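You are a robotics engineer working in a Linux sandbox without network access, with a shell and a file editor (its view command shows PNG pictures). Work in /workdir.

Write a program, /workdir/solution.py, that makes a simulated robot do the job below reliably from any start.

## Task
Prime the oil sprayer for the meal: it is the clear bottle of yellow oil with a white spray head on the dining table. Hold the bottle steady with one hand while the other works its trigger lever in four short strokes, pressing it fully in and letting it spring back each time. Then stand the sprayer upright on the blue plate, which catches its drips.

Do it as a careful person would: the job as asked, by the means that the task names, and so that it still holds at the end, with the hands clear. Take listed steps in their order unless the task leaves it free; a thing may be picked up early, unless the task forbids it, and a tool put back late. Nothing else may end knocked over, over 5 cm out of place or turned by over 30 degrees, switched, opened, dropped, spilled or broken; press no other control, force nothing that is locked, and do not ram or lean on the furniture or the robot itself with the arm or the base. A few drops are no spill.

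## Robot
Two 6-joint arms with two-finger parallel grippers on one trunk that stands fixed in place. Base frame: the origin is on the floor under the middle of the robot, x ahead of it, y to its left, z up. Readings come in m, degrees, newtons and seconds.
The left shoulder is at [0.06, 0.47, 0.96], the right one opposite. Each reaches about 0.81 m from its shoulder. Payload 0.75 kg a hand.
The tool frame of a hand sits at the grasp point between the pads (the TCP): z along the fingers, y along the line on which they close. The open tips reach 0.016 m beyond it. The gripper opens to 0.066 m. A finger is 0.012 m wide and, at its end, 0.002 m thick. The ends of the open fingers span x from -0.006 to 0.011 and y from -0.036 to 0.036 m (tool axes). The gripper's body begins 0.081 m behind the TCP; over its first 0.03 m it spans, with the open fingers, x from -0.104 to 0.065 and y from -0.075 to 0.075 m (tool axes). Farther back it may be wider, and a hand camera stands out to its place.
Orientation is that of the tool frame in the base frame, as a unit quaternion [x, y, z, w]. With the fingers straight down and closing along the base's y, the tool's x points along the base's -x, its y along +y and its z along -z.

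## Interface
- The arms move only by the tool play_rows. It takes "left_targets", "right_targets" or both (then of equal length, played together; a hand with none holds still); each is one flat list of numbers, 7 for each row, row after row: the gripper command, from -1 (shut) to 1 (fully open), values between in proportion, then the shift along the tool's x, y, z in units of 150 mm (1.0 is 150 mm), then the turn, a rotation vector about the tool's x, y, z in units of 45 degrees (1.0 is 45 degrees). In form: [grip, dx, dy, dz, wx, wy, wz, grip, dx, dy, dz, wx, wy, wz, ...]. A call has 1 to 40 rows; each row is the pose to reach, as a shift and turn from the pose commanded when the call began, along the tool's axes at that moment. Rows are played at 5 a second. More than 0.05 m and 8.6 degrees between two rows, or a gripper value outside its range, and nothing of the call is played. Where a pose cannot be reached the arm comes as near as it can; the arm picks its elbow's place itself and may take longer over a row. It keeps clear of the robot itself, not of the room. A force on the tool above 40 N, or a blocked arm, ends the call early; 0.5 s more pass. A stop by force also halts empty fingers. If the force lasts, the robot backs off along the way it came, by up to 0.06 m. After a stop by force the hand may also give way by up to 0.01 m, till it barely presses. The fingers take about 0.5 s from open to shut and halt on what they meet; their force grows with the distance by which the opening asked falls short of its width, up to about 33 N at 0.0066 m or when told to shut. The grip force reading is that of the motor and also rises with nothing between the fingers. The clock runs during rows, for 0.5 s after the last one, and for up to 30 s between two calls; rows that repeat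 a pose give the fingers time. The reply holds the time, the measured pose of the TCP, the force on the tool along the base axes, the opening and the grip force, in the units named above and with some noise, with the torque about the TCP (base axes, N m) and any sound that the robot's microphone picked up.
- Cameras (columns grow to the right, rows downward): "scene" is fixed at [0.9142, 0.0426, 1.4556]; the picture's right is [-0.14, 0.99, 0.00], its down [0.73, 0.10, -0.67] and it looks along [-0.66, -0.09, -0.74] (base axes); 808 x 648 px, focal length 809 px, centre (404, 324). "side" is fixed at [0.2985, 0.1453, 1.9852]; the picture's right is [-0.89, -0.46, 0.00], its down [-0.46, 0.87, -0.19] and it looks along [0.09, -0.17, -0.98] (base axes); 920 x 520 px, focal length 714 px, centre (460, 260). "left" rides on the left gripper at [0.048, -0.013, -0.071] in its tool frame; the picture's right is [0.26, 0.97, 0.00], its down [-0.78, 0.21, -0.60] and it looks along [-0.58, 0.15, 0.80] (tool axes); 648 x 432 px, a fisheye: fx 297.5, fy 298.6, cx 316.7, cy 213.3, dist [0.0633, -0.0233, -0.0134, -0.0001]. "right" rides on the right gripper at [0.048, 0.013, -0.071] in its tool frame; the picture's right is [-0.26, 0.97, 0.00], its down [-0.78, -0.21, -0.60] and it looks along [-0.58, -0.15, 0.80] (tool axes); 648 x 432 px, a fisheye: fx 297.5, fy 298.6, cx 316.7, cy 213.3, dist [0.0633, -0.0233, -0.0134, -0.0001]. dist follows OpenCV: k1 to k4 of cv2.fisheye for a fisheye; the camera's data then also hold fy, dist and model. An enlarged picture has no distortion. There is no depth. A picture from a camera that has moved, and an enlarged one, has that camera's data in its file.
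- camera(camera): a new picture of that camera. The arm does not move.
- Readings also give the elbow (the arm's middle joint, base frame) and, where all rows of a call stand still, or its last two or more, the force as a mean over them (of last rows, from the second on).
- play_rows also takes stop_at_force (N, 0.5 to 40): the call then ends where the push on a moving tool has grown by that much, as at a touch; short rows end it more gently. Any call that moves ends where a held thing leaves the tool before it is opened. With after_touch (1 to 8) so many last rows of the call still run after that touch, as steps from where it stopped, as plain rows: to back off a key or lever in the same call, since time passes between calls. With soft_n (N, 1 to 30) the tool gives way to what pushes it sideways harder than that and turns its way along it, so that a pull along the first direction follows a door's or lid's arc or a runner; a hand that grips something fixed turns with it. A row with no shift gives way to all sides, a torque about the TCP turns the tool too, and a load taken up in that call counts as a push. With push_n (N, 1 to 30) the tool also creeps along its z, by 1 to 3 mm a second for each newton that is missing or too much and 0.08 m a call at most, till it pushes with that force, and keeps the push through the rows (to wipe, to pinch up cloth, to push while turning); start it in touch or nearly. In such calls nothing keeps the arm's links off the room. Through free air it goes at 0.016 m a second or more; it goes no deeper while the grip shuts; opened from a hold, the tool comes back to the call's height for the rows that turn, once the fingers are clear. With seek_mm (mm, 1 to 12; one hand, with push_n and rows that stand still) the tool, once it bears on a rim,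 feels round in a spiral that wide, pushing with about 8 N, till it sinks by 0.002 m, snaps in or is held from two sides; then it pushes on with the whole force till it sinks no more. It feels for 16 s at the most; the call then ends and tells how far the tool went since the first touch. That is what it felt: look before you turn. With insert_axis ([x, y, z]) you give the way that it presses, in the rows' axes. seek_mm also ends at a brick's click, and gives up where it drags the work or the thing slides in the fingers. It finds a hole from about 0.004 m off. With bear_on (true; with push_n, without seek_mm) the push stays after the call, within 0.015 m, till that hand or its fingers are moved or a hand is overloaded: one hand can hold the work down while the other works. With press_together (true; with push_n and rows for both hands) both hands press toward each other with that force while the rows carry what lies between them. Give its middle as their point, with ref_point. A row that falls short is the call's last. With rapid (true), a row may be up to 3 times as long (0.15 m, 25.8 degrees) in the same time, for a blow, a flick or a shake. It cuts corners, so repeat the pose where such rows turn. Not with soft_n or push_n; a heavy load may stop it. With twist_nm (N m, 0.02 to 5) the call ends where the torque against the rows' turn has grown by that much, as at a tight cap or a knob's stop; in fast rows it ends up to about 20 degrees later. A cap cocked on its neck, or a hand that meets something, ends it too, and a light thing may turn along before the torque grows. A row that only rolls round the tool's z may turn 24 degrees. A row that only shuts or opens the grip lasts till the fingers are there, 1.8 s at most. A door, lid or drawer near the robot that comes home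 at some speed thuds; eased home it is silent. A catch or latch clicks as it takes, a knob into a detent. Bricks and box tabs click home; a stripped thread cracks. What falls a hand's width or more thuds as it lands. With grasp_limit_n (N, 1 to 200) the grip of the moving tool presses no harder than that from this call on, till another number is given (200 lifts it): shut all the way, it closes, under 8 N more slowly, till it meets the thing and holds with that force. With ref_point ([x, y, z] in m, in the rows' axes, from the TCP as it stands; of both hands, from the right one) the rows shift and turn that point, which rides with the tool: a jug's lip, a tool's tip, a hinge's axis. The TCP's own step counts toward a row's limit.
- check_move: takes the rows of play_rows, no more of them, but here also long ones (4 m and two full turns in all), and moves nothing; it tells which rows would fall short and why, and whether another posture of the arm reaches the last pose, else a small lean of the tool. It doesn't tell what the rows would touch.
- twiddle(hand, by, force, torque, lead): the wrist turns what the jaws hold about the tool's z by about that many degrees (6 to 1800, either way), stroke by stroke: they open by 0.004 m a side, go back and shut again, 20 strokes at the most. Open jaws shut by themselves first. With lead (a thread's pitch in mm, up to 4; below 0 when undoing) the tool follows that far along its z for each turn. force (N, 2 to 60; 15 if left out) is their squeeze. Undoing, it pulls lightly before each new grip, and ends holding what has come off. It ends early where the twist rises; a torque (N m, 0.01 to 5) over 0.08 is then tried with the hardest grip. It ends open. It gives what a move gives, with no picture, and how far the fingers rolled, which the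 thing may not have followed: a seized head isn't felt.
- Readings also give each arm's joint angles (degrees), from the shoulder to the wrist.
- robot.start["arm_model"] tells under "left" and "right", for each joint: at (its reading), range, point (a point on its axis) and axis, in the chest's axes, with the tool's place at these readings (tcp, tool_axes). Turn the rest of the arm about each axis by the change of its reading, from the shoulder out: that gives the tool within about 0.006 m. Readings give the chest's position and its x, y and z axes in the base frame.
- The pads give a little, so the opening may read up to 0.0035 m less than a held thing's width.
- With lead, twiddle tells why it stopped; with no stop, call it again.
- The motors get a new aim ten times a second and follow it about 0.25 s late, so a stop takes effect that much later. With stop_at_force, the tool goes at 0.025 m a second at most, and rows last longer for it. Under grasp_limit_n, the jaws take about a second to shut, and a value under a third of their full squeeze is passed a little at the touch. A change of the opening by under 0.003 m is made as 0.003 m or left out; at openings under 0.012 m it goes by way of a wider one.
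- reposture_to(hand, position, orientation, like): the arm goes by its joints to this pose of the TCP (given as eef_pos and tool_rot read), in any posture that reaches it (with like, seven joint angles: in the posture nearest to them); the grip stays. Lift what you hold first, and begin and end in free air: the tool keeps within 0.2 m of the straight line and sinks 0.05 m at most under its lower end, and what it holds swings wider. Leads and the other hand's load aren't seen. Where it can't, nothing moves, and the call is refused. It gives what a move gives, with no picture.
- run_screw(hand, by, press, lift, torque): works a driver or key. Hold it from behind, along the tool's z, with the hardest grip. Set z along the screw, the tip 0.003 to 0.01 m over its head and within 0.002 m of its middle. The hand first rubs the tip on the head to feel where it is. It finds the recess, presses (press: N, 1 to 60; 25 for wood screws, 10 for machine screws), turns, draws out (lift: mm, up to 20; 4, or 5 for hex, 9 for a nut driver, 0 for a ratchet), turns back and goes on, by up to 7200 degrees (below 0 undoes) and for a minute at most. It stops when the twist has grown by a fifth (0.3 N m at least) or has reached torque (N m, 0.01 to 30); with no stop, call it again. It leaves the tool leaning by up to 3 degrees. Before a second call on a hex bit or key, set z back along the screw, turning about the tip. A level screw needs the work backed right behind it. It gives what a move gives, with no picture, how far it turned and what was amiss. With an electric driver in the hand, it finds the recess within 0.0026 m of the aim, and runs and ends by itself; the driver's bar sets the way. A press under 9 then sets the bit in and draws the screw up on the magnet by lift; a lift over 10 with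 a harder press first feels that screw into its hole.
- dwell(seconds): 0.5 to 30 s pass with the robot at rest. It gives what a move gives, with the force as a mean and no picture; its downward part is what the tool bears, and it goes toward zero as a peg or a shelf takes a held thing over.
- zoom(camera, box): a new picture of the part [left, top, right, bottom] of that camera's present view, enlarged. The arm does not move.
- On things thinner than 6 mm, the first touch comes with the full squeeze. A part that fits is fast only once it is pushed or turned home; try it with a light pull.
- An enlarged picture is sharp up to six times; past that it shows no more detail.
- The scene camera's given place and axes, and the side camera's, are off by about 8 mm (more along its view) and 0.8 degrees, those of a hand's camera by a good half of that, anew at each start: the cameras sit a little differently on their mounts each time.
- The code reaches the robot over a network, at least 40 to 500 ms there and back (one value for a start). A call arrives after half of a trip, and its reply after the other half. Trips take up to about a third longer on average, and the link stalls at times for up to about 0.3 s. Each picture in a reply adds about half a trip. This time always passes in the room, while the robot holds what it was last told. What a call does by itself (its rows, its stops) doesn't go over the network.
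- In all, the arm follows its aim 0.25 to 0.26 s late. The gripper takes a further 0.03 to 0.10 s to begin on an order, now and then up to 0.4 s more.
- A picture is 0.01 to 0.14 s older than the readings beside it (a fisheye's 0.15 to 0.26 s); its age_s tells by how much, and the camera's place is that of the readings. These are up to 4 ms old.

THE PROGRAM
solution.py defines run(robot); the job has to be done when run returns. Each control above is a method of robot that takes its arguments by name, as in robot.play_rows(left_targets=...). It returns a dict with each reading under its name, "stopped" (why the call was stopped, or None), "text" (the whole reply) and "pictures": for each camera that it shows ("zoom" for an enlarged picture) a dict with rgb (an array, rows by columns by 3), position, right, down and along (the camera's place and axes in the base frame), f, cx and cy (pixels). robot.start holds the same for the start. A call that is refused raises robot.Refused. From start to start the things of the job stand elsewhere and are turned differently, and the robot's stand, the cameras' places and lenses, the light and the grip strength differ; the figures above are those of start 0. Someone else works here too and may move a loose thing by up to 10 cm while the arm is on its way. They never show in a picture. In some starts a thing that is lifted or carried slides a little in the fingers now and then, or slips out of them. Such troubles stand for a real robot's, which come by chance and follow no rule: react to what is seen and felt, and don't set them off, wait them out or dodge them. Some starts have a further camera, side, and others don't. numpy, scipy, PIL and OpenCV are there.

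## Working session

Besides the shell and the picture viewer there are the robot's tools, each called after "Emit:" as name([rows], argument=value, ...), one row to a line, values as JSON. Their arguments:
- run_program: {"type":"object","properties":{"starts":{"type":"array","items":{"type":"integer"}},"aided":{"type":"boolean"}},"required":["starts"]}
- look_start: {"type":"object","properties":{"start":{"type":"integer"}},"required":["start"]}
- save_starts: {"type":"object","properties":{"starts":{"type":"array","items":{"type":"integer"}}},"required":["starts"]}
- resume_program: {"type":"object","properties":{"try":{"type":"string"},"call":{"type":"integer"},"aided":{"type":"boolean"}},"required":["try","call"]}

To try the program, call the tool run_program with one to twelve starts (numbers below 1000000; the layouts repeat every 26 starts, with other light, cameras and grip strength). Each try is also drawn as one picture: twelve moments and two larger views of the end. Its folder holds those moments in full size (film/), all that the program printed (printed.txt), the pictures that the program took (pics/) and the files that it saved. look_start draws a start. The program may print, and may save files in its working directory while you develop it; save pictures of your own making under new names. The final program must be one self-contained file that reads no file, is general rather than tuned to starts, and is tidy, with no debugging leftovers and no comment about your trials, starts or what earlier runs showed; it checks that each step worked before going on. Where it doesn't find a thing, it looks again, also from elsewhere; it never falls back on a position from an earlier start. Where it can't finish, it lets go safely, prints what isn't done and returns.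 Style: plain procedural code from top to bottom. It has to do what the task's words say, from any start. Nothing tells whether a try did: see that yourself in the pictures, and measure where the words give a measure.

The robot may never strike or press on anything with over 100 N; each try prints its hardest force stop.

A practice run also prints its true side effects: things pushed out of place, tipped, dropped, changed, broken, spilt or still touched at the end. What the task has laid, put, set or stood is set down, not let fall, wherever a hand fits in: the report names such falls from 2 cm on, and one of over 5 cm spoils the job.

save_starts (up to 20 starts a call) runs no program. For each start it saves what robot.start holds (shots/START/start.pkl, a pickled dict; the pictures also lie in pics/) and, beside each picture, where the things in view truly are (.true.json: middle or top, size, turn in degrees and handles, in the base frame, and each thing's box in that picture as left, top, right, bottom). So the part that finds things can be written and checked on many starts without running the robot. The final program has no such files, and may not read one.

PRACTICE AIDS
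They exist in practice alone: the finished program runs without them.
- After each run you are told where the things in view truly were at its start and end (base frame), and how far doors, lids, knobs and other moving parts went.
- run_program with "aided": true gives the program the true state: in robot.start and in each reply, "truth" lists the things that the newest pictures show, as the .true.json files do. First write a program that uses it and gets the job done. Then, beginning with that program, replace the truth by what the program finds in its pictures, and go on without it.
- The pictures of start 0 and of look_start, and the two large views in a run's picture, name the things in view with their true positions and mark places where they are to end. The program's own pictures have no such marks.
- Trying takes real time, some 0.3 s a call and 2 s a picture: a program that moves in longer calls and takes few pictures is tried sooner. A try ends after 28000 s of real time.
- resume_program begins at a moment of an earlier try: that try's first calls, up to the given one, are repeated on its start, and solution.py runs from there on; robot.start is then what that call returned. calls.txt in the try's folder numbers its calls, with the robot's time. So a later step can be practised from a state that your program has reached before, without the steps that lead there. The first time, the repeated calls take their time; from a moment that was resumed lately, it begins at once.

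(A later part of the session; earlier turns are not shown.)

```bash
cd /workdir; cat src/40_job.py
```

```text
# ---------------------------------------------------------------- surveying the table

def look(job, camera):
    view = make_view(call(job, "camera", camera=camera)["pictures"][camera], job.gains[camera])
    if camera not in SIDE:
        return view
    return mounted(view, job.mounts[camera], *pose_of(job, camera), job.readings[camera + "_opening"])


def park(job, hand, lookout):
    joints = lookout * MIRROR[hand]
    if np.linalg.norm(pose_error(job, hand, forward(hand, joints))) > 0.05:
        travel(job, hand, joints)


def slide_to_level(view, foot, level):
    """Where a bottle's foot is, given its height: one picture tells little of its distance."""
    ray = foot - view["eye"]
    return foot + ray * (level - foot[2]) / ray[2]


def survey(job):
    """Find the sprayer, its nozzle, the plate and the obstacles, looking from more places if need be.

    A hand's camera is centimetres off from afar, so all views are shifted to agree on the sprayer's place,
    with the scene camera if it sees it. Returns None if the sprayer or the plate is not in sight.
    """
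    free = [hand for hand in ("right", "left") if hand != job.holder]
    level = held_foot(job)[2] if job.holder else TABLE
    sightings = []
    for lookout in LOOKOUTS:
        for hand in free:
            park(job, hand, lookout)
        for camera in ("scene", *free):
            view = look(job, camera)
            fit = search_sprayer(view, level, 2 + 5 * (camera in SIDE) + 3 * bool(job.holder))
            if fit:
                sightings.append(SimpleNamespace(view=view, fit=fit, fixed=camera == "scene",
                                                 foot=slide_to_level(view, fit["foot"], level)))
        if not sightings:
            continue
        clearest = max(sightings, key=lambda seen: merit(seen.fit))
        agreeing = [seen for seen in sightings if np.linalg.norm(seen.foot - clearest.foot) < 0.11]
        agreeing.sort(key=lambda seen: (seen.fixed, merit(seen.fit)), reverse=True)
        views = [dict(seen.view, eye=seen.view["eye"] + agreeing[0].foot - seen.foot) for seen in agreeing]
        plate = next((middle for middle, score in map(search_plate, views) if score > 0.55), None)
        scores = sum(nozzle_scores(seen.view, seen.fit) for seen in agreeing)
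        nozzle = NOZZLE_ANGLES[scores.argmax()]
        lead = scores.max() - scores[np.abs(wrap(NOZZLE_ANGLES - nozzle)) > 30].max()
        sure = agreeing[0].fixed and (lead > 2 or job.strokes == STROKES)
        if plate is not None and (sure or job.holder or lookout is LOOKOUTS[-1]):
            foot = on_table(agreeing[0].foot)
            return SimpleNamespace(foot=foot, nozzle=nozzle, plate=plate, home=job.scene.home if job.scene else foot,
                                   obstacles=np.concatenate([search_obstacles(view, foot) for view in views]))
    return None


# ---------------------------------------------------------------- holding the bottle

def on_table(point):
    return np.append(point[:2], TABLE)


def direction_of(job, hand):
    return azimuth(pose_of(job, hand)[1][:, 2])


def held_sprayer(job):
    """The pose of the held bottle by the holding arm's readings."""
    tcp, tool = pose_of(job, job.holder)
    return {"foot": tcp + tool @ job.held["foot"], "axes": tool @ job.held["axes"], "pressed": 0.0}


def held_foot(job):
    """Where the held bottle's foot is in the survey's frame."""
    return held_sprayer(job)["foot"] - job.shift


def held_skew(job):
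    """The angle from the holding hand's direction to the nozzle."""
    return wrap(azimuth(held_sprayer(job)["axes"][:, 0]) - direction_of(job, job.holder))


def remember_hold(job, sprayer):
    tcp, tool = pose_of(job, job.holder)
    job.held = {"foot": (sprayer["foot"] - tcp) @ tool, "axes": tool.T @ sprayer["axes"]}


def measure_hold(job, turned=False):
    """See how the bottle sits in the hand, its nozzle too if it may have turned; returns the view."""
    view = look(job, job.holder)
    sprayer = fit_sprayer(view, held_sprayer(job), (0.01, 0.01, 0.03), 14)
    if not convincing(sprayer, NEAR_MERIT) or job.readings[job.holder + "_opening"] < HEAD_RADIUS:
        raise Trouble("the bottle is not seen between the fingers")
    if turned:
        angle = NOZZLE_ANGLES[nozzle_scores(view, sprayer).argmax()]
        sprayer["axes"] = sprayer["axes"] @ turn("z", angle - azimuth(sprayer["axes"][:, 0]))
        sprayer = refine_sprayer(view, sprayer, ["oil", "head", "nozzle", "trigger"], (0.003, 1, 5, 0.01), [4, 3, 2])
    remember_hold(job, sprayer)
    return view


def grip_is_firm(job):
    """Whether the bottle still sits where the fingers closed on it."""
    axis = job.held["axes"][:, 2]
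    return (np.linalg.norm(job.held["foot"] + GRASP_HEIGHT * axis) < 0.012
            and axis @ aim(0, GRASP_PITCH)[2] > np.cos(np.radians(12))
            and abs(job.readings[job.holder + "_opening"] - HELD_OPENING) < 0.005)


def grasp(job, hand, direction):
    """Close a hand round the glass, steering by its own camera. The open fingers clear it by 3 mm."""
    sprayer = upright(job.scene.foot, job.scene.nozzle)
    descend(job, hand, backed_off(hold_pose(sprayer["foot"], direction), 0.02))
    standoff = LOOK_DISTANCE
    for _ in range(10):
        sprayer = fit_sprayer(look(job, hand), sprayer, 0.008 + 2.6 * standoff ** 2, 4 + 20 * standoff)
        if not convincing(sprayer, FAR_MERIT if standoff == LOOK_DISTANCE else NEAR_MERIT):
            raise Trouble("the sprayer is not where it was")
        lean = spin(np.cross(UP, sprayer["axes"][:, 2]))
        place, attitude = hold_pose(np.zeros(3), direction, standoff)
        offset = pose_error(job, hand, (sprayer["foot"] + lean @ place, attitude))[0] @ attitude
        if standoff > 0.05 or (np.abs(offset) < [0.005, 0.0015 if standoff else 0.004, 0.005]).all():
            if not standoff:
                break
            standoff = next(nearer for nearer in (0.08, 0.033, 0.0) if nearer < standoff)
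        place, attitude = hold_pose(np.zeros(3), direction, standoff)
        goal = sprayer["foot"] + lean @ place, lean @ attitude
        drive(job, hand, goal, 0.04 + standoff / 2)
        move(job, hand, goal, 0.04, 0.004)
    else:
        raise Trouble("the fingers do not get round the bottle")
    set_grip(job, hand, -1)
    job.holder = hand
    job.shift = sprayer["foot"] - job.scene.foot
    job.plumb = sprayer["axes"][:, 2] @ turn("z", direction)
    remember_hold(job, sprayer)
    measure_hold(job, turned=True)
    if not grip_is_firm(job):
        raise Trouble("the bottle sits badly between the fingers")


def carry_pose(job, foot, direction):
    """The tool pose that has the held bottle upright, with its foot at a place of the survey's frame."""
    attitude = aim(direction, GRASP_PITCH)
    attitude = spin(np.cross(attitude @ job.held["axes"][:, 2], turn("z", direction) @ job.plumb)) @ attitude
    return foot + job.shift - attitude @ job.held["foot"], attitude


def can_stand(job):
    """Whether there is level ground under the held bottle, and not the rim of the plate."""
    return not 0.03 < np.linalg.norm(on_table(held_foot(job)) - job.scene.plate) < PLATE_RADIUS + 0.04


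def carry(job, foot, direction):
    """Lift the bottle and take it over a spot in short legs, checking the hold after each."""
    hand = job.holder
    start, facing = on_table(held_foot(job)), direction_of(job, hand)
    legs = int(np.ceil(max(np.linalg.norm(foot - start) / LEG, abs(direction - facing) / 30, 1)))
    for part in np.linspace(0, 1, legs + 1):
        for _ in range(3):
            waypoint = start + part * (foot - start) + HOVER * UP
            move(job, hand, carry_pose(job, waypoint, facing + part * (direction - facing)), 0.06, 0.005)
            measure_hold(job)
            if not grip_is_firm(job) and can_stand(job):
                raise Trouble("the bottle has slid in the fingers")
            if held_foot(job)[2] > TABLE + HOVER - 0.01:
                break
        else:
            raise Trouble("the bottle does not stay up")


def bring(job, choose, tolerance):
    """Carry the bottle to the place that choose names, and look whether the plate is still as far from it as thought."""
    for _ in range(4):
        cost, foot, direction = choose()
        if not np.isfinite(cost):
            raise Trouble("the holding hand does not reach the place where the bottle has to go")
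        carry(job, foot, direction)
        seen = survey(job)
        if not seen:
            return
        expected, job.scene.plate = job.scene.plate, on_table(held_foot(job)) + seen.plate - seen.foot
        if np.linalg.norm(job.scene.plate - expected) < tolerance:
            return


def bring_over_plate(job):
    bring(job, lambda: choose_placing(job.scene, job.holder, direction_of(job, job.holder)), 0.012)


def straighten(job):
    """Turn the hand so that a bottle that has tipped between the pads hangs upright again."""
    hand = job.holder
    for _ in range(3):
        measure_hold(job)
        foot = held_foot(job)
        goal = carry_pose(job, np.append(foot[:2], max(foot[2], TABLE + 0.02)), direction_of(job, hand))
        if np.linalg.norm(pose_error(job, hand, goal)[1]) < np.radians(4):
            return
        move(job, hand, goal, 0.04, 0.005)


def set_down(job):
    """Lower the bottle in short steps until something bears it, take the pressure off again and open the hand."""
    hand = job.holder
    tcp, tool = pose_of(job, hand)
    for _ in range(14):
        height = pose_of(job, hand)[0][2]
        if drive(job, hand, (np.append(tcp[:2], height - 0.012), tool), 0.02) \
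                or height - pose_of(job, hand)[0][2] < 0.004:
            break
    else:
        raise Trouble("the bottle finds nothing to stand on")
    job.holder = None
    travel(job, hand, joints_of(job, hand))
    set_grip(job, hand, 1)


def withdraw(job, hand):
    """Draw an empty hand back along its fingers, raise it clear of the table and open it."""
    tcp, tool = pose_of(job, hand)
    back = tcp - 0.09 * heading(direction_of(job, hand)), tool
    drive(job, hand, back, 0.05)
    travel(job, hand, raised(hand, back))
    job.low[hand] = False
    if job.grip[hand] < 1:
        set_grip(job, hand, 1)


def let_go(job):
    """Stand the bottle on level ground, if it is held, and take both hands away from the table."""
    holder = job.holder
    for hand in SIDE:
        if job.low[hand] and hand != holder:
            withdraw(job, hand)
    if not holder:
        return
    if not can_stand(job):
        with suppress(Trouble):
            bring_over_plate(job)
    if job.readings[holder + "_opening"] > HEAD_RADIUS:
        with suppress(Trouble):
            straighten(job)
        set_down(job)
    else:
        job.holder = None
        set_grip(job, holder, 1)
    withdraw(job, holder)


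# ---------------------------------------------------------------- working the trigger

def trigger_angle(job):
    """How far the trigger is pressed, in degrees, as the holding hand's camera sees it."""
    view = measure_hold(job)
    sprayer = refine_sprayer(view, held_sprayer(job), ["oil", "head", "nozzle"], (0.002, 1, 3, 0.01), [4, 3, 2])
    remember_hold(job, sprayer)
    angles = np.arange(-4, 24, 0.25)
    scores = []
    for angle in angles:
        points, outward = placed_outline(view, dict(sprayer, pressed=angle), "trigger")
        edges = edge_profiles(view, points, outward, 2, "lab")[2]
        scores.append((edges @ [0.1, 0.25, 0.3, 0.25, 0.1] * in_sight(view, points)).sum())
    return angles[np.argmax(scores)]


def approach_trigger(job, hand, skew):
    """Find the trigger with the free hand's camera and close its fingers; returns the pose to press from."""
    sprayer = upright(held_foot(job), azimuth(held_sprayer(job)["axes"][:, 0]))
    descend(job, hand, backed_off(press_pose(sprayer, skew), -0.03))
    sprayer = fit_sprayer(look(job, hand), sprayer, 0.06, 7)
    if not convincing(sprayer, NEAR_MERIT):
        raise Trouble("the free hand does not see the held sprayer")
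    parts = ["head", "nozzle", "trigger"]
    for standoff, reach in ((0.12, 0.015), (0.08, 0.008)):
        move(job, hand, press_pose(sprayer, skew, standoff), 0.08, 0.004)
        view = look(job, hand)
        near = refine_sprayer(view, align_edges(view, sprayer, parts, reach), parts, (0.004, 1, 3, 0.01), [4, 3, 2, 2])
        if near["quality"].get("trigger", 0) < 0.3:
            raise Trouble("the free hand does not see the trigger")
        # The head alone tells the trigger's bearing well, but its distance worse than the whole bottle did.
        change, sight = trigger_tip(near) - trigger_tip(sprayer), unit(trigger_tip(near) - view["eye"])
        sprayer["foot"] = sprayer["foot"] + change - 0.75 * (change @ sight) * sight
    set_grip(job, hand, -1)
    return press_pose(sprayer, skew)


def stroke(job, hand, side):
    """Press the trigger, harder if need be, until it is fully in, and let it spring back.

    The pressing hand swings about its wrist while both arms brace against the force.
    """
    holder, (tcp, tool) = job.holder, pose_of(job, hand)
    outward, axis = side * pose_of(job, holder)[1][:, 1], held_sprayer(job)["axes"][:, 2]
    joints = {name: joints_of(job, name) for name in SIDE}
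    brace = {hand: push_lead(hand, joints[hand], -outward),
             holder: push_lead(holder, joints[holder], outward, trigger_tip(job.held))}
    now = rest = {name: joints[name] + job.lead[name] for name in SIDE}
    angle = 0
    try:
        while True:
            swung = spin(side * (0.022 + 0.0006 * job.push) / HAND * axis) @ tool
            aims = {name: rest[name] + job.push * brace[name] for name in SIDE}
            aims[hand] += inverse(hand, tcp + HAND * (swung - tool)[:, 2], swung) - joints[hand]
            stopped = play(job, {name: np.linspace(now[name], aims[name], 5) for name in SIDE})
            now = {name: joints_of(job, name) + job.lead[name] for name in SIDE} if stopped else aims
            before, angle = angle, trigger_angle(job)
            last_try = stopped or job.push >= HARDEST_PUSH or not grip_is_firm(job)
            if angle > job.fully_in or (angle > TRIGGER_IN and (before > TRIGGER_IN or last_try)):
                job.fully_in = np.clip(angle - 0.75, TRIGGER_IN, job.fully_in)
                job.strokes += 1
                return
            if last_try or (angle < TRIGGER_OUT and job.push > 12):
                job.push = LIGHTEST_PUSH
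                raise Trouble("the trigger does not go fully in")
            job.push = min(job.push + np.clip(0.03 * job.push * (20 - angle), 2, 4.5), HARDEST_PUSH)
    finally:
        play(job, {name: np.linspace(now[name], rest[name], 5) for name in SIDE})


def prime(job):
    """Work the trigger until the sprayer has had all its strokes."""
    hand, skew = OTHER[job.holder], held_skew(job)
    place, attitude = approach_trigger(job, hand, skew)
    place -= trigger_tip(held_sprayer(job))
    job.fully_in = TRIGGER_TRAVEL
    while True:
        if trigger_angle(job) > TRIGGER_OUT:
            raise Trouble("the trigger has not sprung back")
        if job.strokes == STROKES:
            break
        if not grip_is_firm(job):
            raise Trouble("the bottle has slid in the fingers")
        move(job, hand, (place + trigger_tip(held_sprayer(job)), attitude), 0.08, 0.003)
        stroke(job, hand, np.sign(skew))
    withdraw(job, hand)


# ---------------------------------------------------------------- the job

def begin(robot):
    job = SimpleNamespace(robot=robot, readings=robot.start, scene=None, strokes=0, push=LIGHTEST_PUSH, holder=None,
                          grip=dict.fromkeys(SIDE, 1), low=dict.fromkeys(SIDE, False),
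                          lead=dict.fromkeys(SIDE, np.zeros(6)), trim=dict.fromkeys(SIDE, np.zeros(6)))
    pictures = robot.start["pictures"]
    job.gains = {camera: colour_gains(pictures[camera]["rgb"]) for camera in ("scene", *SIDE)}
    job.mounts = {hand: calibrate_mount(make_view(pictures[hand], job.gains[hand]), *pose_of(job, hand),
                                        robot.start[hand + "_opening"]) for hand in SIDE}
    return job


def handle_sprayer(job):
    """Take the sprayer and finish the job with it, or else bring it where it stands handier for the next grasp."""
    plan = plan_grasp(job.scene, job.strokes == STROKES)
    grasp(job, plan.hand, plan.grasp)
    if not plan.final:
        bring(job, lambda: (0, plan.foot, plan.direction), np.inf)
        return
    if job.strokes < STROKES:
        skew = held_skew(job)
        if abs(abs(skew) - 90) > GREATEST_SKEW:
            raise Trouble("the trigger does not point to the side of the holding hand")
        bring(job, lambda: choose_station(job.scene, plan.hand, skew), 0.025)
        prime(job)
    bring_over_plate(job)


def run(robot):
    job = begin(robot)
    for attempt in range(ATTEMPTS + 1):
        try:
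            let_go(job)
            scene = survey(job) or survey(job)
            if scene and job.strokes == STROKES and np.linalg.norm(scene.foot - scene.plate) < 0.04:
                print("The sprayer is primed and stands on the blue plate.")
                return
            if not scene or attempt >= ATTEMPTS - 1:
                break
            job.scene = scene
            handle_sprayer(job)
        except (Trouble, robot.Refused) as trouble:
            print(f"Starting again: {trouble}")
    print(f"Not done: {STROKES - job.strokes} of {STROKES} strokes are missing, "
          "and the sprayer is not seen standing on the blue plate.")
```

```bash
cd /workdir; cat dev/log.py; cat tools/common.py; cat tools/t_near.py; cat tools/ed.py; cat tools/build.sh; cat tools/st.py; cat tools/tv.py; ls runs | tail -30
```

```text
# ======== dev logging
import pickle, time as _time, traceback
np.set_printoptions(suppress=True,linewidth=200)
LOG=open('log.txt','w'); DATA=[]; TRUTH={}; STACK=[]
_print=print
def log(*a): LOG.write('  '*len(STACK)+' '.join(map(str,a))+'\n'); LOG.flush()
def print(*a): log('PRINT',*a); _print(*a)
def tr():
    o=TRUTH.get('oil sprayer')
    if not o: return ''
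    a=np.radians(o['yaw']); return f"[true ({o['centre'][0]+0.004*np.cos(a):.3f},{o['centre'][1]+0.004*np.sin(a):.3f},{o['foot_top_z'][0]:.3f}) nz {wrap(o['yaw']+180):.0f} tilt {o.get('tilt')} trig {TRUTH.get('oil sprayer trigger',{}).get('now')}]"
_call=call; NCALL=[0]
def call(job,name,**k):
    r=_call(job,name,**k); NCALL[0]+=1
    TRUTH.update({t['name']:t for t in r.get('truth',[])})
    if r.get('stopped'): log('STOPPED',name,r['stopped'],'|',r.get('text','')[:300])
    if name=='camera':
        pic=dict(r['pictures'][k['camera']]); cv2.imwrite(f'd{len(DATA):03d}.png',pic.pop('rgb')[:,:,::-1],[cv2.IMWRITE_PNG_COMPRESSION,1]); log(f'pic {len(DATA)}',k['camera']) if 0 else None
        DATA.append(dict(n=NCALL[0],tag='/'.join(STACK),cam=k['camera'],pic=pic,readings={a:b for a,b in job.readings.items() if a not in('pictures','arm_model')},truth=dict(TRUTH),held=getattr(job,'held',None),holder=getattr(job,'holder',None),gains=job.gains,mounts=job.mounts))
    else:
        t=r.get('text','')
        for l in t.split('\n'):
            if 'out of reach' in l: log('REACH',l)
        if 'sound' in t.lower() or 'microphone' in t.lower(): log('SOUND',[l for l in t.split('\n') if 'sound' in l.lower() or 'microphone' in l.lower()])
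    return r
def _wrap(name,after=None):
    f=globals()[name]
    def g(*a,**k):
        log(f'>{name} #{NCALL[0]}',*[np.round(x,3) if isinstance(x,(np.ndarray,float)) else x for x in a if isinstance(x,(str,int,float,np.ndarray,np.integer))]); STACK.append(name)
        try: r=f(*a,**k)
        except Trouble as e: raise
        finally: STACK.pop()
        if after: log(f'<{name}',after(r,*a))
        return r
    globals()[name]=g
def _after(name,after):
    f=globals()[name]
    def g(*a,**k):
        r=f(*a,**k); log(name,after(r,*a,**k)); return r
    globals()[name]=g
def ps(p): return f'[{len(DATA)-1}] None' if p is None else f"[{len(DATA)-1}] foot {np.round(p['foot'],4)} lean {np.round(np.degrees(p['axes'][:2,2]),1)} nz {azimuth(p['axes'][:,0]):.1f} q {([round(float(v),2) for v in p.get('quality',{}).values()])}"
def hs(job,h): return f"{h[0]} {np.round(job.readings[h+'_eef_pos'],3)} F{np.round(job.readings[h+'_force']).astype(int)} o{job.readings[h+'_opening']}"
def inh(job): 
    a=job.held['axes']; return f"grip point in tool {np.round((job.held['foot']+GRASP_HEIGHT*a[:,2])*1e3,1)} axis {np.round(np.degrees(a[:,2]),1)} nozzle {np.degrees(np.arctan2(a[1,0],a[2,0])):.1f}"
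_after('drive',lambda r,job,h,g,*a,**k:f"{hs(job,h)} err {np.round(-pose_error(job,h,g)[0]*1e3,1)} {np.round(-np.degrees(pose_error(job,h,g)[1]),1)} t{job.readings['t']} {tr()}")
_after('travel',lambda r,job,h,g,*a:f"{hs(job,h)} err {np.round(-pose_error(job,h,forward(h,g))[0]*1e3,1)} q{job.readings[h+'_joint angles']} t{job.readings['t']}")
_after('set_grip',lambda r,job,h,g:f"{hs(job,h)} {tr()}")
_after('search_sprayer',lambda r,*a:ps(r))
_fit=fit_sprayer
def fit_sprayer(*a):
    r=_fit(*a); DATA[-1].setdefault('fits',[]).append(dict(start=a[1],args=a[2:],result=r))
    if 'survey' not in STACK and 'prime' not in STACK or 'approach_trigger' in STACK or merit(r)<2.1 and 'survey' not in STACK: log('fit',ps(r))
    return r
_after('search_plate',lambda r,*a:f"{np.round(r[0],3)} {r[1]:.2f} true {TRUTH.get('side plate',{}).get('centre')}")
_after('plan_grasp',lambda r,*a:str(r).replace('np.float64','').replace('np.int64',''))
_after('trigger_angle',lambda r,job:f"{r} {inh(job)} {tr()} [{len(DATA)-1}] push {job.push:.1f} F {[np.round(np.linalg.norm(job.readings[h+'_force'])) .item() for h in SIDE]} o{job.readings[job.holder+'_opening']} ")
_mh=measure_hold
def measure_hold(job,**k):
    r=_mh(job,**k)
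    if 'prime' not in STACK: log('hold',inh(job),f"z{held_foot(job)[2]:.3f}",tr())
    return r
_dr=drive; JOINTS=[]
def drive(job,h,g,*a,**k):
    q0=joints_of(job,h); trim=job.trim[h].copy(); r=_dr(job,h,g,*a,**k)
    JOINTS.append(dict(hand=h,q0=q0,goal=inverse(h,*g),q=joints_of(job,h),trim=trim,holder=job.holder==h,tag='/'.join(STACK)))
    return r

_wrap('survey',lambda s,job:'None' if not s else f"foot {np.round(s.foot,3)} nz {s.nozzle} plate {np.round(s.plate,3)} obst {len(s.obstacles)} {tr()}")
_wrap('grasp',lambda r,job,*a:f"{inh(job)} shift {np.round(job.shift,3)} {tr()}")
_wrap('approach_trigger',lambda r,*a:np.round(r[0],4))
for n in ('carry','prime','set_down','straighten','withdraw','stroke'): _wrap(n)
_run=run
def run(robot):
    TRUTH.update({t['name']:t for t in robot.start.get('truth',[])}); t0=_time.process_time()
    try: _run(robot)
    except Exception as e: log(traceback.format_exc()); _print('EXC',repr(e)[:200])
    log('END calls',NCALL[0],'cpu',round(_time.process_time()-t0,1),tr())
    pickle.dump(DATA,open('data.pkl','wb')); pickle.dump(JOINTS,open('joints.pkl','wb'))
import pickle,json,numpy as np,cv2,glob,os
def load_start(i):
    s=pickle.load(open(f'/workdir/shots/{i}/start.pkl','rb')); t={}
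    for c in s['pictures']:
        for th in json.load(open(f'/workdir/shots/{i}/pics/000_{c}.true.json'))['things']: t[th['name']]=th
    return s,t
def load_pic(path):
    p=json.load(open(path[:-4]+'.json')); p={k:(np.array(v) if isinstance(v,list) else v) for k,v in p.items()}
    p['rgb']=cv2.imread(path)[:,:,::-1].copy(); return p
def proj(p,X):
    d=np.asarray(X,float)-p['position']; x,y,z=d@p['right'],d@p['down'],d@p['along']
    if p.get('model')=='fisheye':
        r=np.hypot(x,y)+1e-12; t=np.arctan2(r,z); k=p['dist']; td=t*(1+k[0]*t**2+k[1]*t**4+k[2]*t**6+k[3]*t**8)
        return np.stack([p['cx']+p['f']*td*x/r,p['cy']+p['fy']*td*y/r],-1)
    z=np.maximum(z,1e-3)
    return np.stack([p['cx']+p['f']*x/z,p['cy']+p.get('fy',p['f'])*y/z],-1)
def montage(ims,cols,path):
    h,w=ims[0].shape[:2]; ims=[cv2.resize(i,(w,h)) if i.shape[:2]!=(h,w) else i for i in ims]
    while len(ims)%cols: ims.append(np.zeros_like(ims[0]))
    cv2.imwrite(path,np.vstack([np.hstack(ims[r:r+cols]) for r in range(0,len(ims),cols)]))
def wire(im,pic,O,taz,R=np.eye(3),col=(0,0,255),s=1):
    a=np.radians(taz); n=np.array([np.cos(a),np.sin(a),0]); m=np.array([-n[1],n[0],0]); th=np.linspace(0,2*np.pi,60)
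    def dr(P): cv2.polylines(im,[np.round(((proj(pic,O+P@R.T)+0.5)*s-0.5)*8).astype(np.int32)],False,col,1,cv2.LINE_AA,3)
    for r,z in ((0.027,0.006),(0.027,0.095),(0.0225,0.135),(0.0235,0.172),(0.0235,0.232)): dr(np.stack([r*np.cos(th),r*np.sin(th),0*th+z],1))
    for seg in ([(0.031,0,0.22),(0.046,0,0.18),(0.051,0,0.166)],[(0,.009,.24),(.038,.009,.24),(.038,-.009,.24),(0,-.009,.24)]): dr(np.array([q[0]*n+q[1]*m+[0,0,q[2]] for q in seg]))
def load_src(*names):
    import types
    m=types.ModuleType('sol'); files=sorted(glob.glob('/workdir/src/*.py'))
    src=''.join(open(f).read() for f in files if not names or any(n in f for n in names)); open('/tmp/_sol.py','w').write(src); exec(compile(src,'/tmp/_sol.py','exec'),m.__dict__); return m
def draw(S,view,pose,names=('oil','head','nozzle','trigger'),s=1,im=None):
    if im is None: im=cv2.resize((view['rgb'][:,:,::-1]*255).astype(np.uint8),None,fx=s,fy=s,interpolation=cv2.INTER_CUBIC)
    for n in names:
        P,_=S.placed_outline(view,pose,n)
        if len(P):
            for uv,ok in zip(S.project(view,P),S.in_sight(view,P)): cv2.circle(im,tuple(np.round(((uv+0.5)*s-0.5)*8).astype(int).tolist()),8,(0,0,255) if ok else (255,0,0),-1,cv2.LINE_AA,3)
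    return im
def true_foot(t):
    o=t['oil sprayer']; a=np.radians(o['yaw']); return np.array([o['centre'][0]+0.004*np.cos(a),o['centre'][1]+0.004*np.sin(a),o['foot_top_z'][0]]),(o['yaw']+360)%360-180
def collected():
    out={}
    for f in sorted(glob.glob('/workdir/runs/00[89]_start*/data.pkl')):
        d=pickle.load(open(f,'rb'))
        if len(d)>5: out[int(f.split('start')[1].split('/')[0])]={(e['tag'],e['cam']):e for e in d}
    return dict(sorted(out.items()))
def views_of(S,d):
    """calibrated views for one collected start"""
    gains={c:S.colour_gains(d['start',c]['pic']['rgb']) for c in('left','right','scene')}; mounts={}; V={}
    def pose(e,h): r=e['readings']; return np.array(r[h+'_eef_pos']),S.Rotation.from_quat(r[h+'_tool_rot']).as_matrix(),r[h+'_opening']
    for h in('left','right'): mounts[h]=S.calibrate_mount(S.make_view(d['start',h]['pic'],gains[h]),*pose(d['start',h],h))
    for (tag,c),e in d.items():
        v=S.make_view(e['pic'],gains[c]); V[tag,c]=v if c=='scene' else S.mounted(v,mounts[c],*pose(e,c))
    return V
def view_of(S,e):
    v=S.make_view(pic_of(e),e['gains'][e['cam']]); h=e['cam']
    if h=='scene': return v
    return S.mounted(v,e['mounts'][h],*pose_e(S,e,h),e['readings'][h+'_opening'])
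def pose_e(S,e,h): r=e['readings']; return np.array(r[h+'_eef_pos']),S.Rotation.from_quat(r[h+'_tool_rot']).as_matrix()
def run_data(path):
    D=pickle.load(open(path+'/data.pkl','rb'))
    for i,e in enumerate(D):
        if isinstance(e,dict) and 'pic' in e and 'rgb' not in e['pic']: e['file']=f'{path}/d{i:03d}.png'
    return D
def pic_of(e): return dict(e['pic'],rgb=cv2.imread(e['file'])[:,:,::-1].copy()) if 'file' in e else e['pic']
import sys; sys.path.insert(0,'/workdir/tools')
from common import *
from multiprocessing import Pool
S=load_src(); np.set_printoptions(suppress=True,linewidth=200,precision=1)
jobs=[]
for r in sorted(glob.glob('/workdir/runs/0*/data.pkl')):
    if int(r.split('/')[-2][:3])<int(sys.argv[1]): continue
    D=run_data(r[:-9]); grp=[]
    for i,e in enumerate(D+[{'tag':''}]):
        if not isinstance(e,dict): break
        if e['tag'].endswith('approach_trigger'): grp.append((i,e))
        elif grp: jobs.append((r.split('/')[-2],grp)); grp=[]
def one(j):
    name,grp=j; out=[]; f,nz=true_foot(grp[0][1]['truth']); p=S.upright(f,nz); ims=[]
    R=S.turn('z',nz); t0=S.trigger_tip(p); p=S.upright(f,nz)
    for k,(i,e) in enumerate(grp):
        v=view_of(S,e)
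        q=S.fit_sprayer(v,p,*((.06,7) if k==0 else (.02,7)))
        q2=S.refine_sprayer(v,q,['oil','head','nozzle','trigger'],(0.004,3,3,0.01),[4,3,2,2])
        out.append(f"{(S.trigger_tip(q)-t0)@R*1e3}{(S.trigger_tip(q2)-t0)@R*1e3} m{S.merit(q):.1f} t{q2['quality'].get('trigger',0):.1f}")
        if k==0: p=q2
        ims.append(draw(S,v,q2))
    return f"{name}:{grp[0][0]} "+' | '.join(out),ims
with Pool(2) as pool: R=pool.map(one,jobs)
for r in R: print(r[0])
pickle.dump(R,open('/tmp/near.pkl','wb'))
import re
def sub(f,a,b):
    f='/workdir/src/'+f; s=open(f).read(); assert s.count(a)==1,(f,a,s.count(a)); open(f,'w').write(s.replace(a,b))
def func(f,name,text):
    """replace a whole top-level function (text '' deletes it)"""
    f='/workdir/src/'+f; s=open(f).read(); m=re.search(r'^def '+name+r'\(.*?(?=^\S|\Z)(?<=\n)',s[:],re.S|re.M)
    i=s.index('\ndef '+name+'(')+1; j=re.search(r'\n\n\n(?=\S)|\Z',s[i:]).start()+i
    open(f,'w').write(s[:i]+text.strip('\n')+(s[j:] if j<len(s) else '\n') if text else s[:i]+s[j+3:])
#!/bin/bash
cd /workdir; cat src/*.py "$@" > solution.py; python3 -m py_compile solution.py && wc -l solution.py
# compact view of the strokes in a run's log
import sys,re
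for r in sys.argv[1:]:
    print('==',r)
    for l in open(f'/workdir/runs/{r}/log.txt'):
        l=l.strip()
        if l.startswith('trigger_angle'):
            m=re.match(r'trigger_angle (\S+) grip point in tool \[(.*?)\] axis \[(.*?)\] nozzle (\S+) \[true \(.*?,.*?,(.*?)\) nz \S+ tilt (\S+) trig (\S+)\] (.*)',l)
            if m: print(f"  true {m[7]:5s} seen {m[1]:6s} tilt {m[6]} z {m[5]} grip {m[2]} ax {' '.join(m[3].split()[1:])} nz {m[4]} {m[8]}")
            else: print('  ',l[:150])
        elif l.startswith(('TROUBLE','STOPPED','PRINT','REACH')): print('  ',l[:150])
# tv.py run:idx ... : holder pictures with the trigger's outline at its true angle
import sys; sys.path.insert(0,'/workdir/tools')
from common import *
S=load_src(); ims=[]; np.set_printoptions(suppress=True)
for a in sys.argv[1:]:
    r,i=a.split(':'); e=run_data('/workdir/runs/'+r)[int(i)]; v=view_of(S,e)
    p=e['fits'][-1]['result']; p=S.refine_sprayer(v,p,["oil","head","nozzle"],(0.002,1,3,0.01),[4,3,2]); p['pressed']=e['truth']['oil sprayer trigger']['now']
    im=draw(S,v,p); cv2.putText(im,f"{a} {p['pressed']}",(5,20),0,.5,(0,255,0),1); ims.append(im)
montage(ims,min(2 if len(ims)<5 else 3,len(ims)),'/tmp/a.png')
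020_start0
020_start3
020_start8
021_start0
021_start10
021_start12
021_start24
021_start25
021_start4
021_start6
021_start8
022_start25
023_start25
024_start25
025_start0
025_start10
025_start12
025_start13
025_start24
025_start25
026_start10
026_start12
026_start13
026_start24
027_start1
027_start12
027_start13
027_start2
027_start24
027_start3
```

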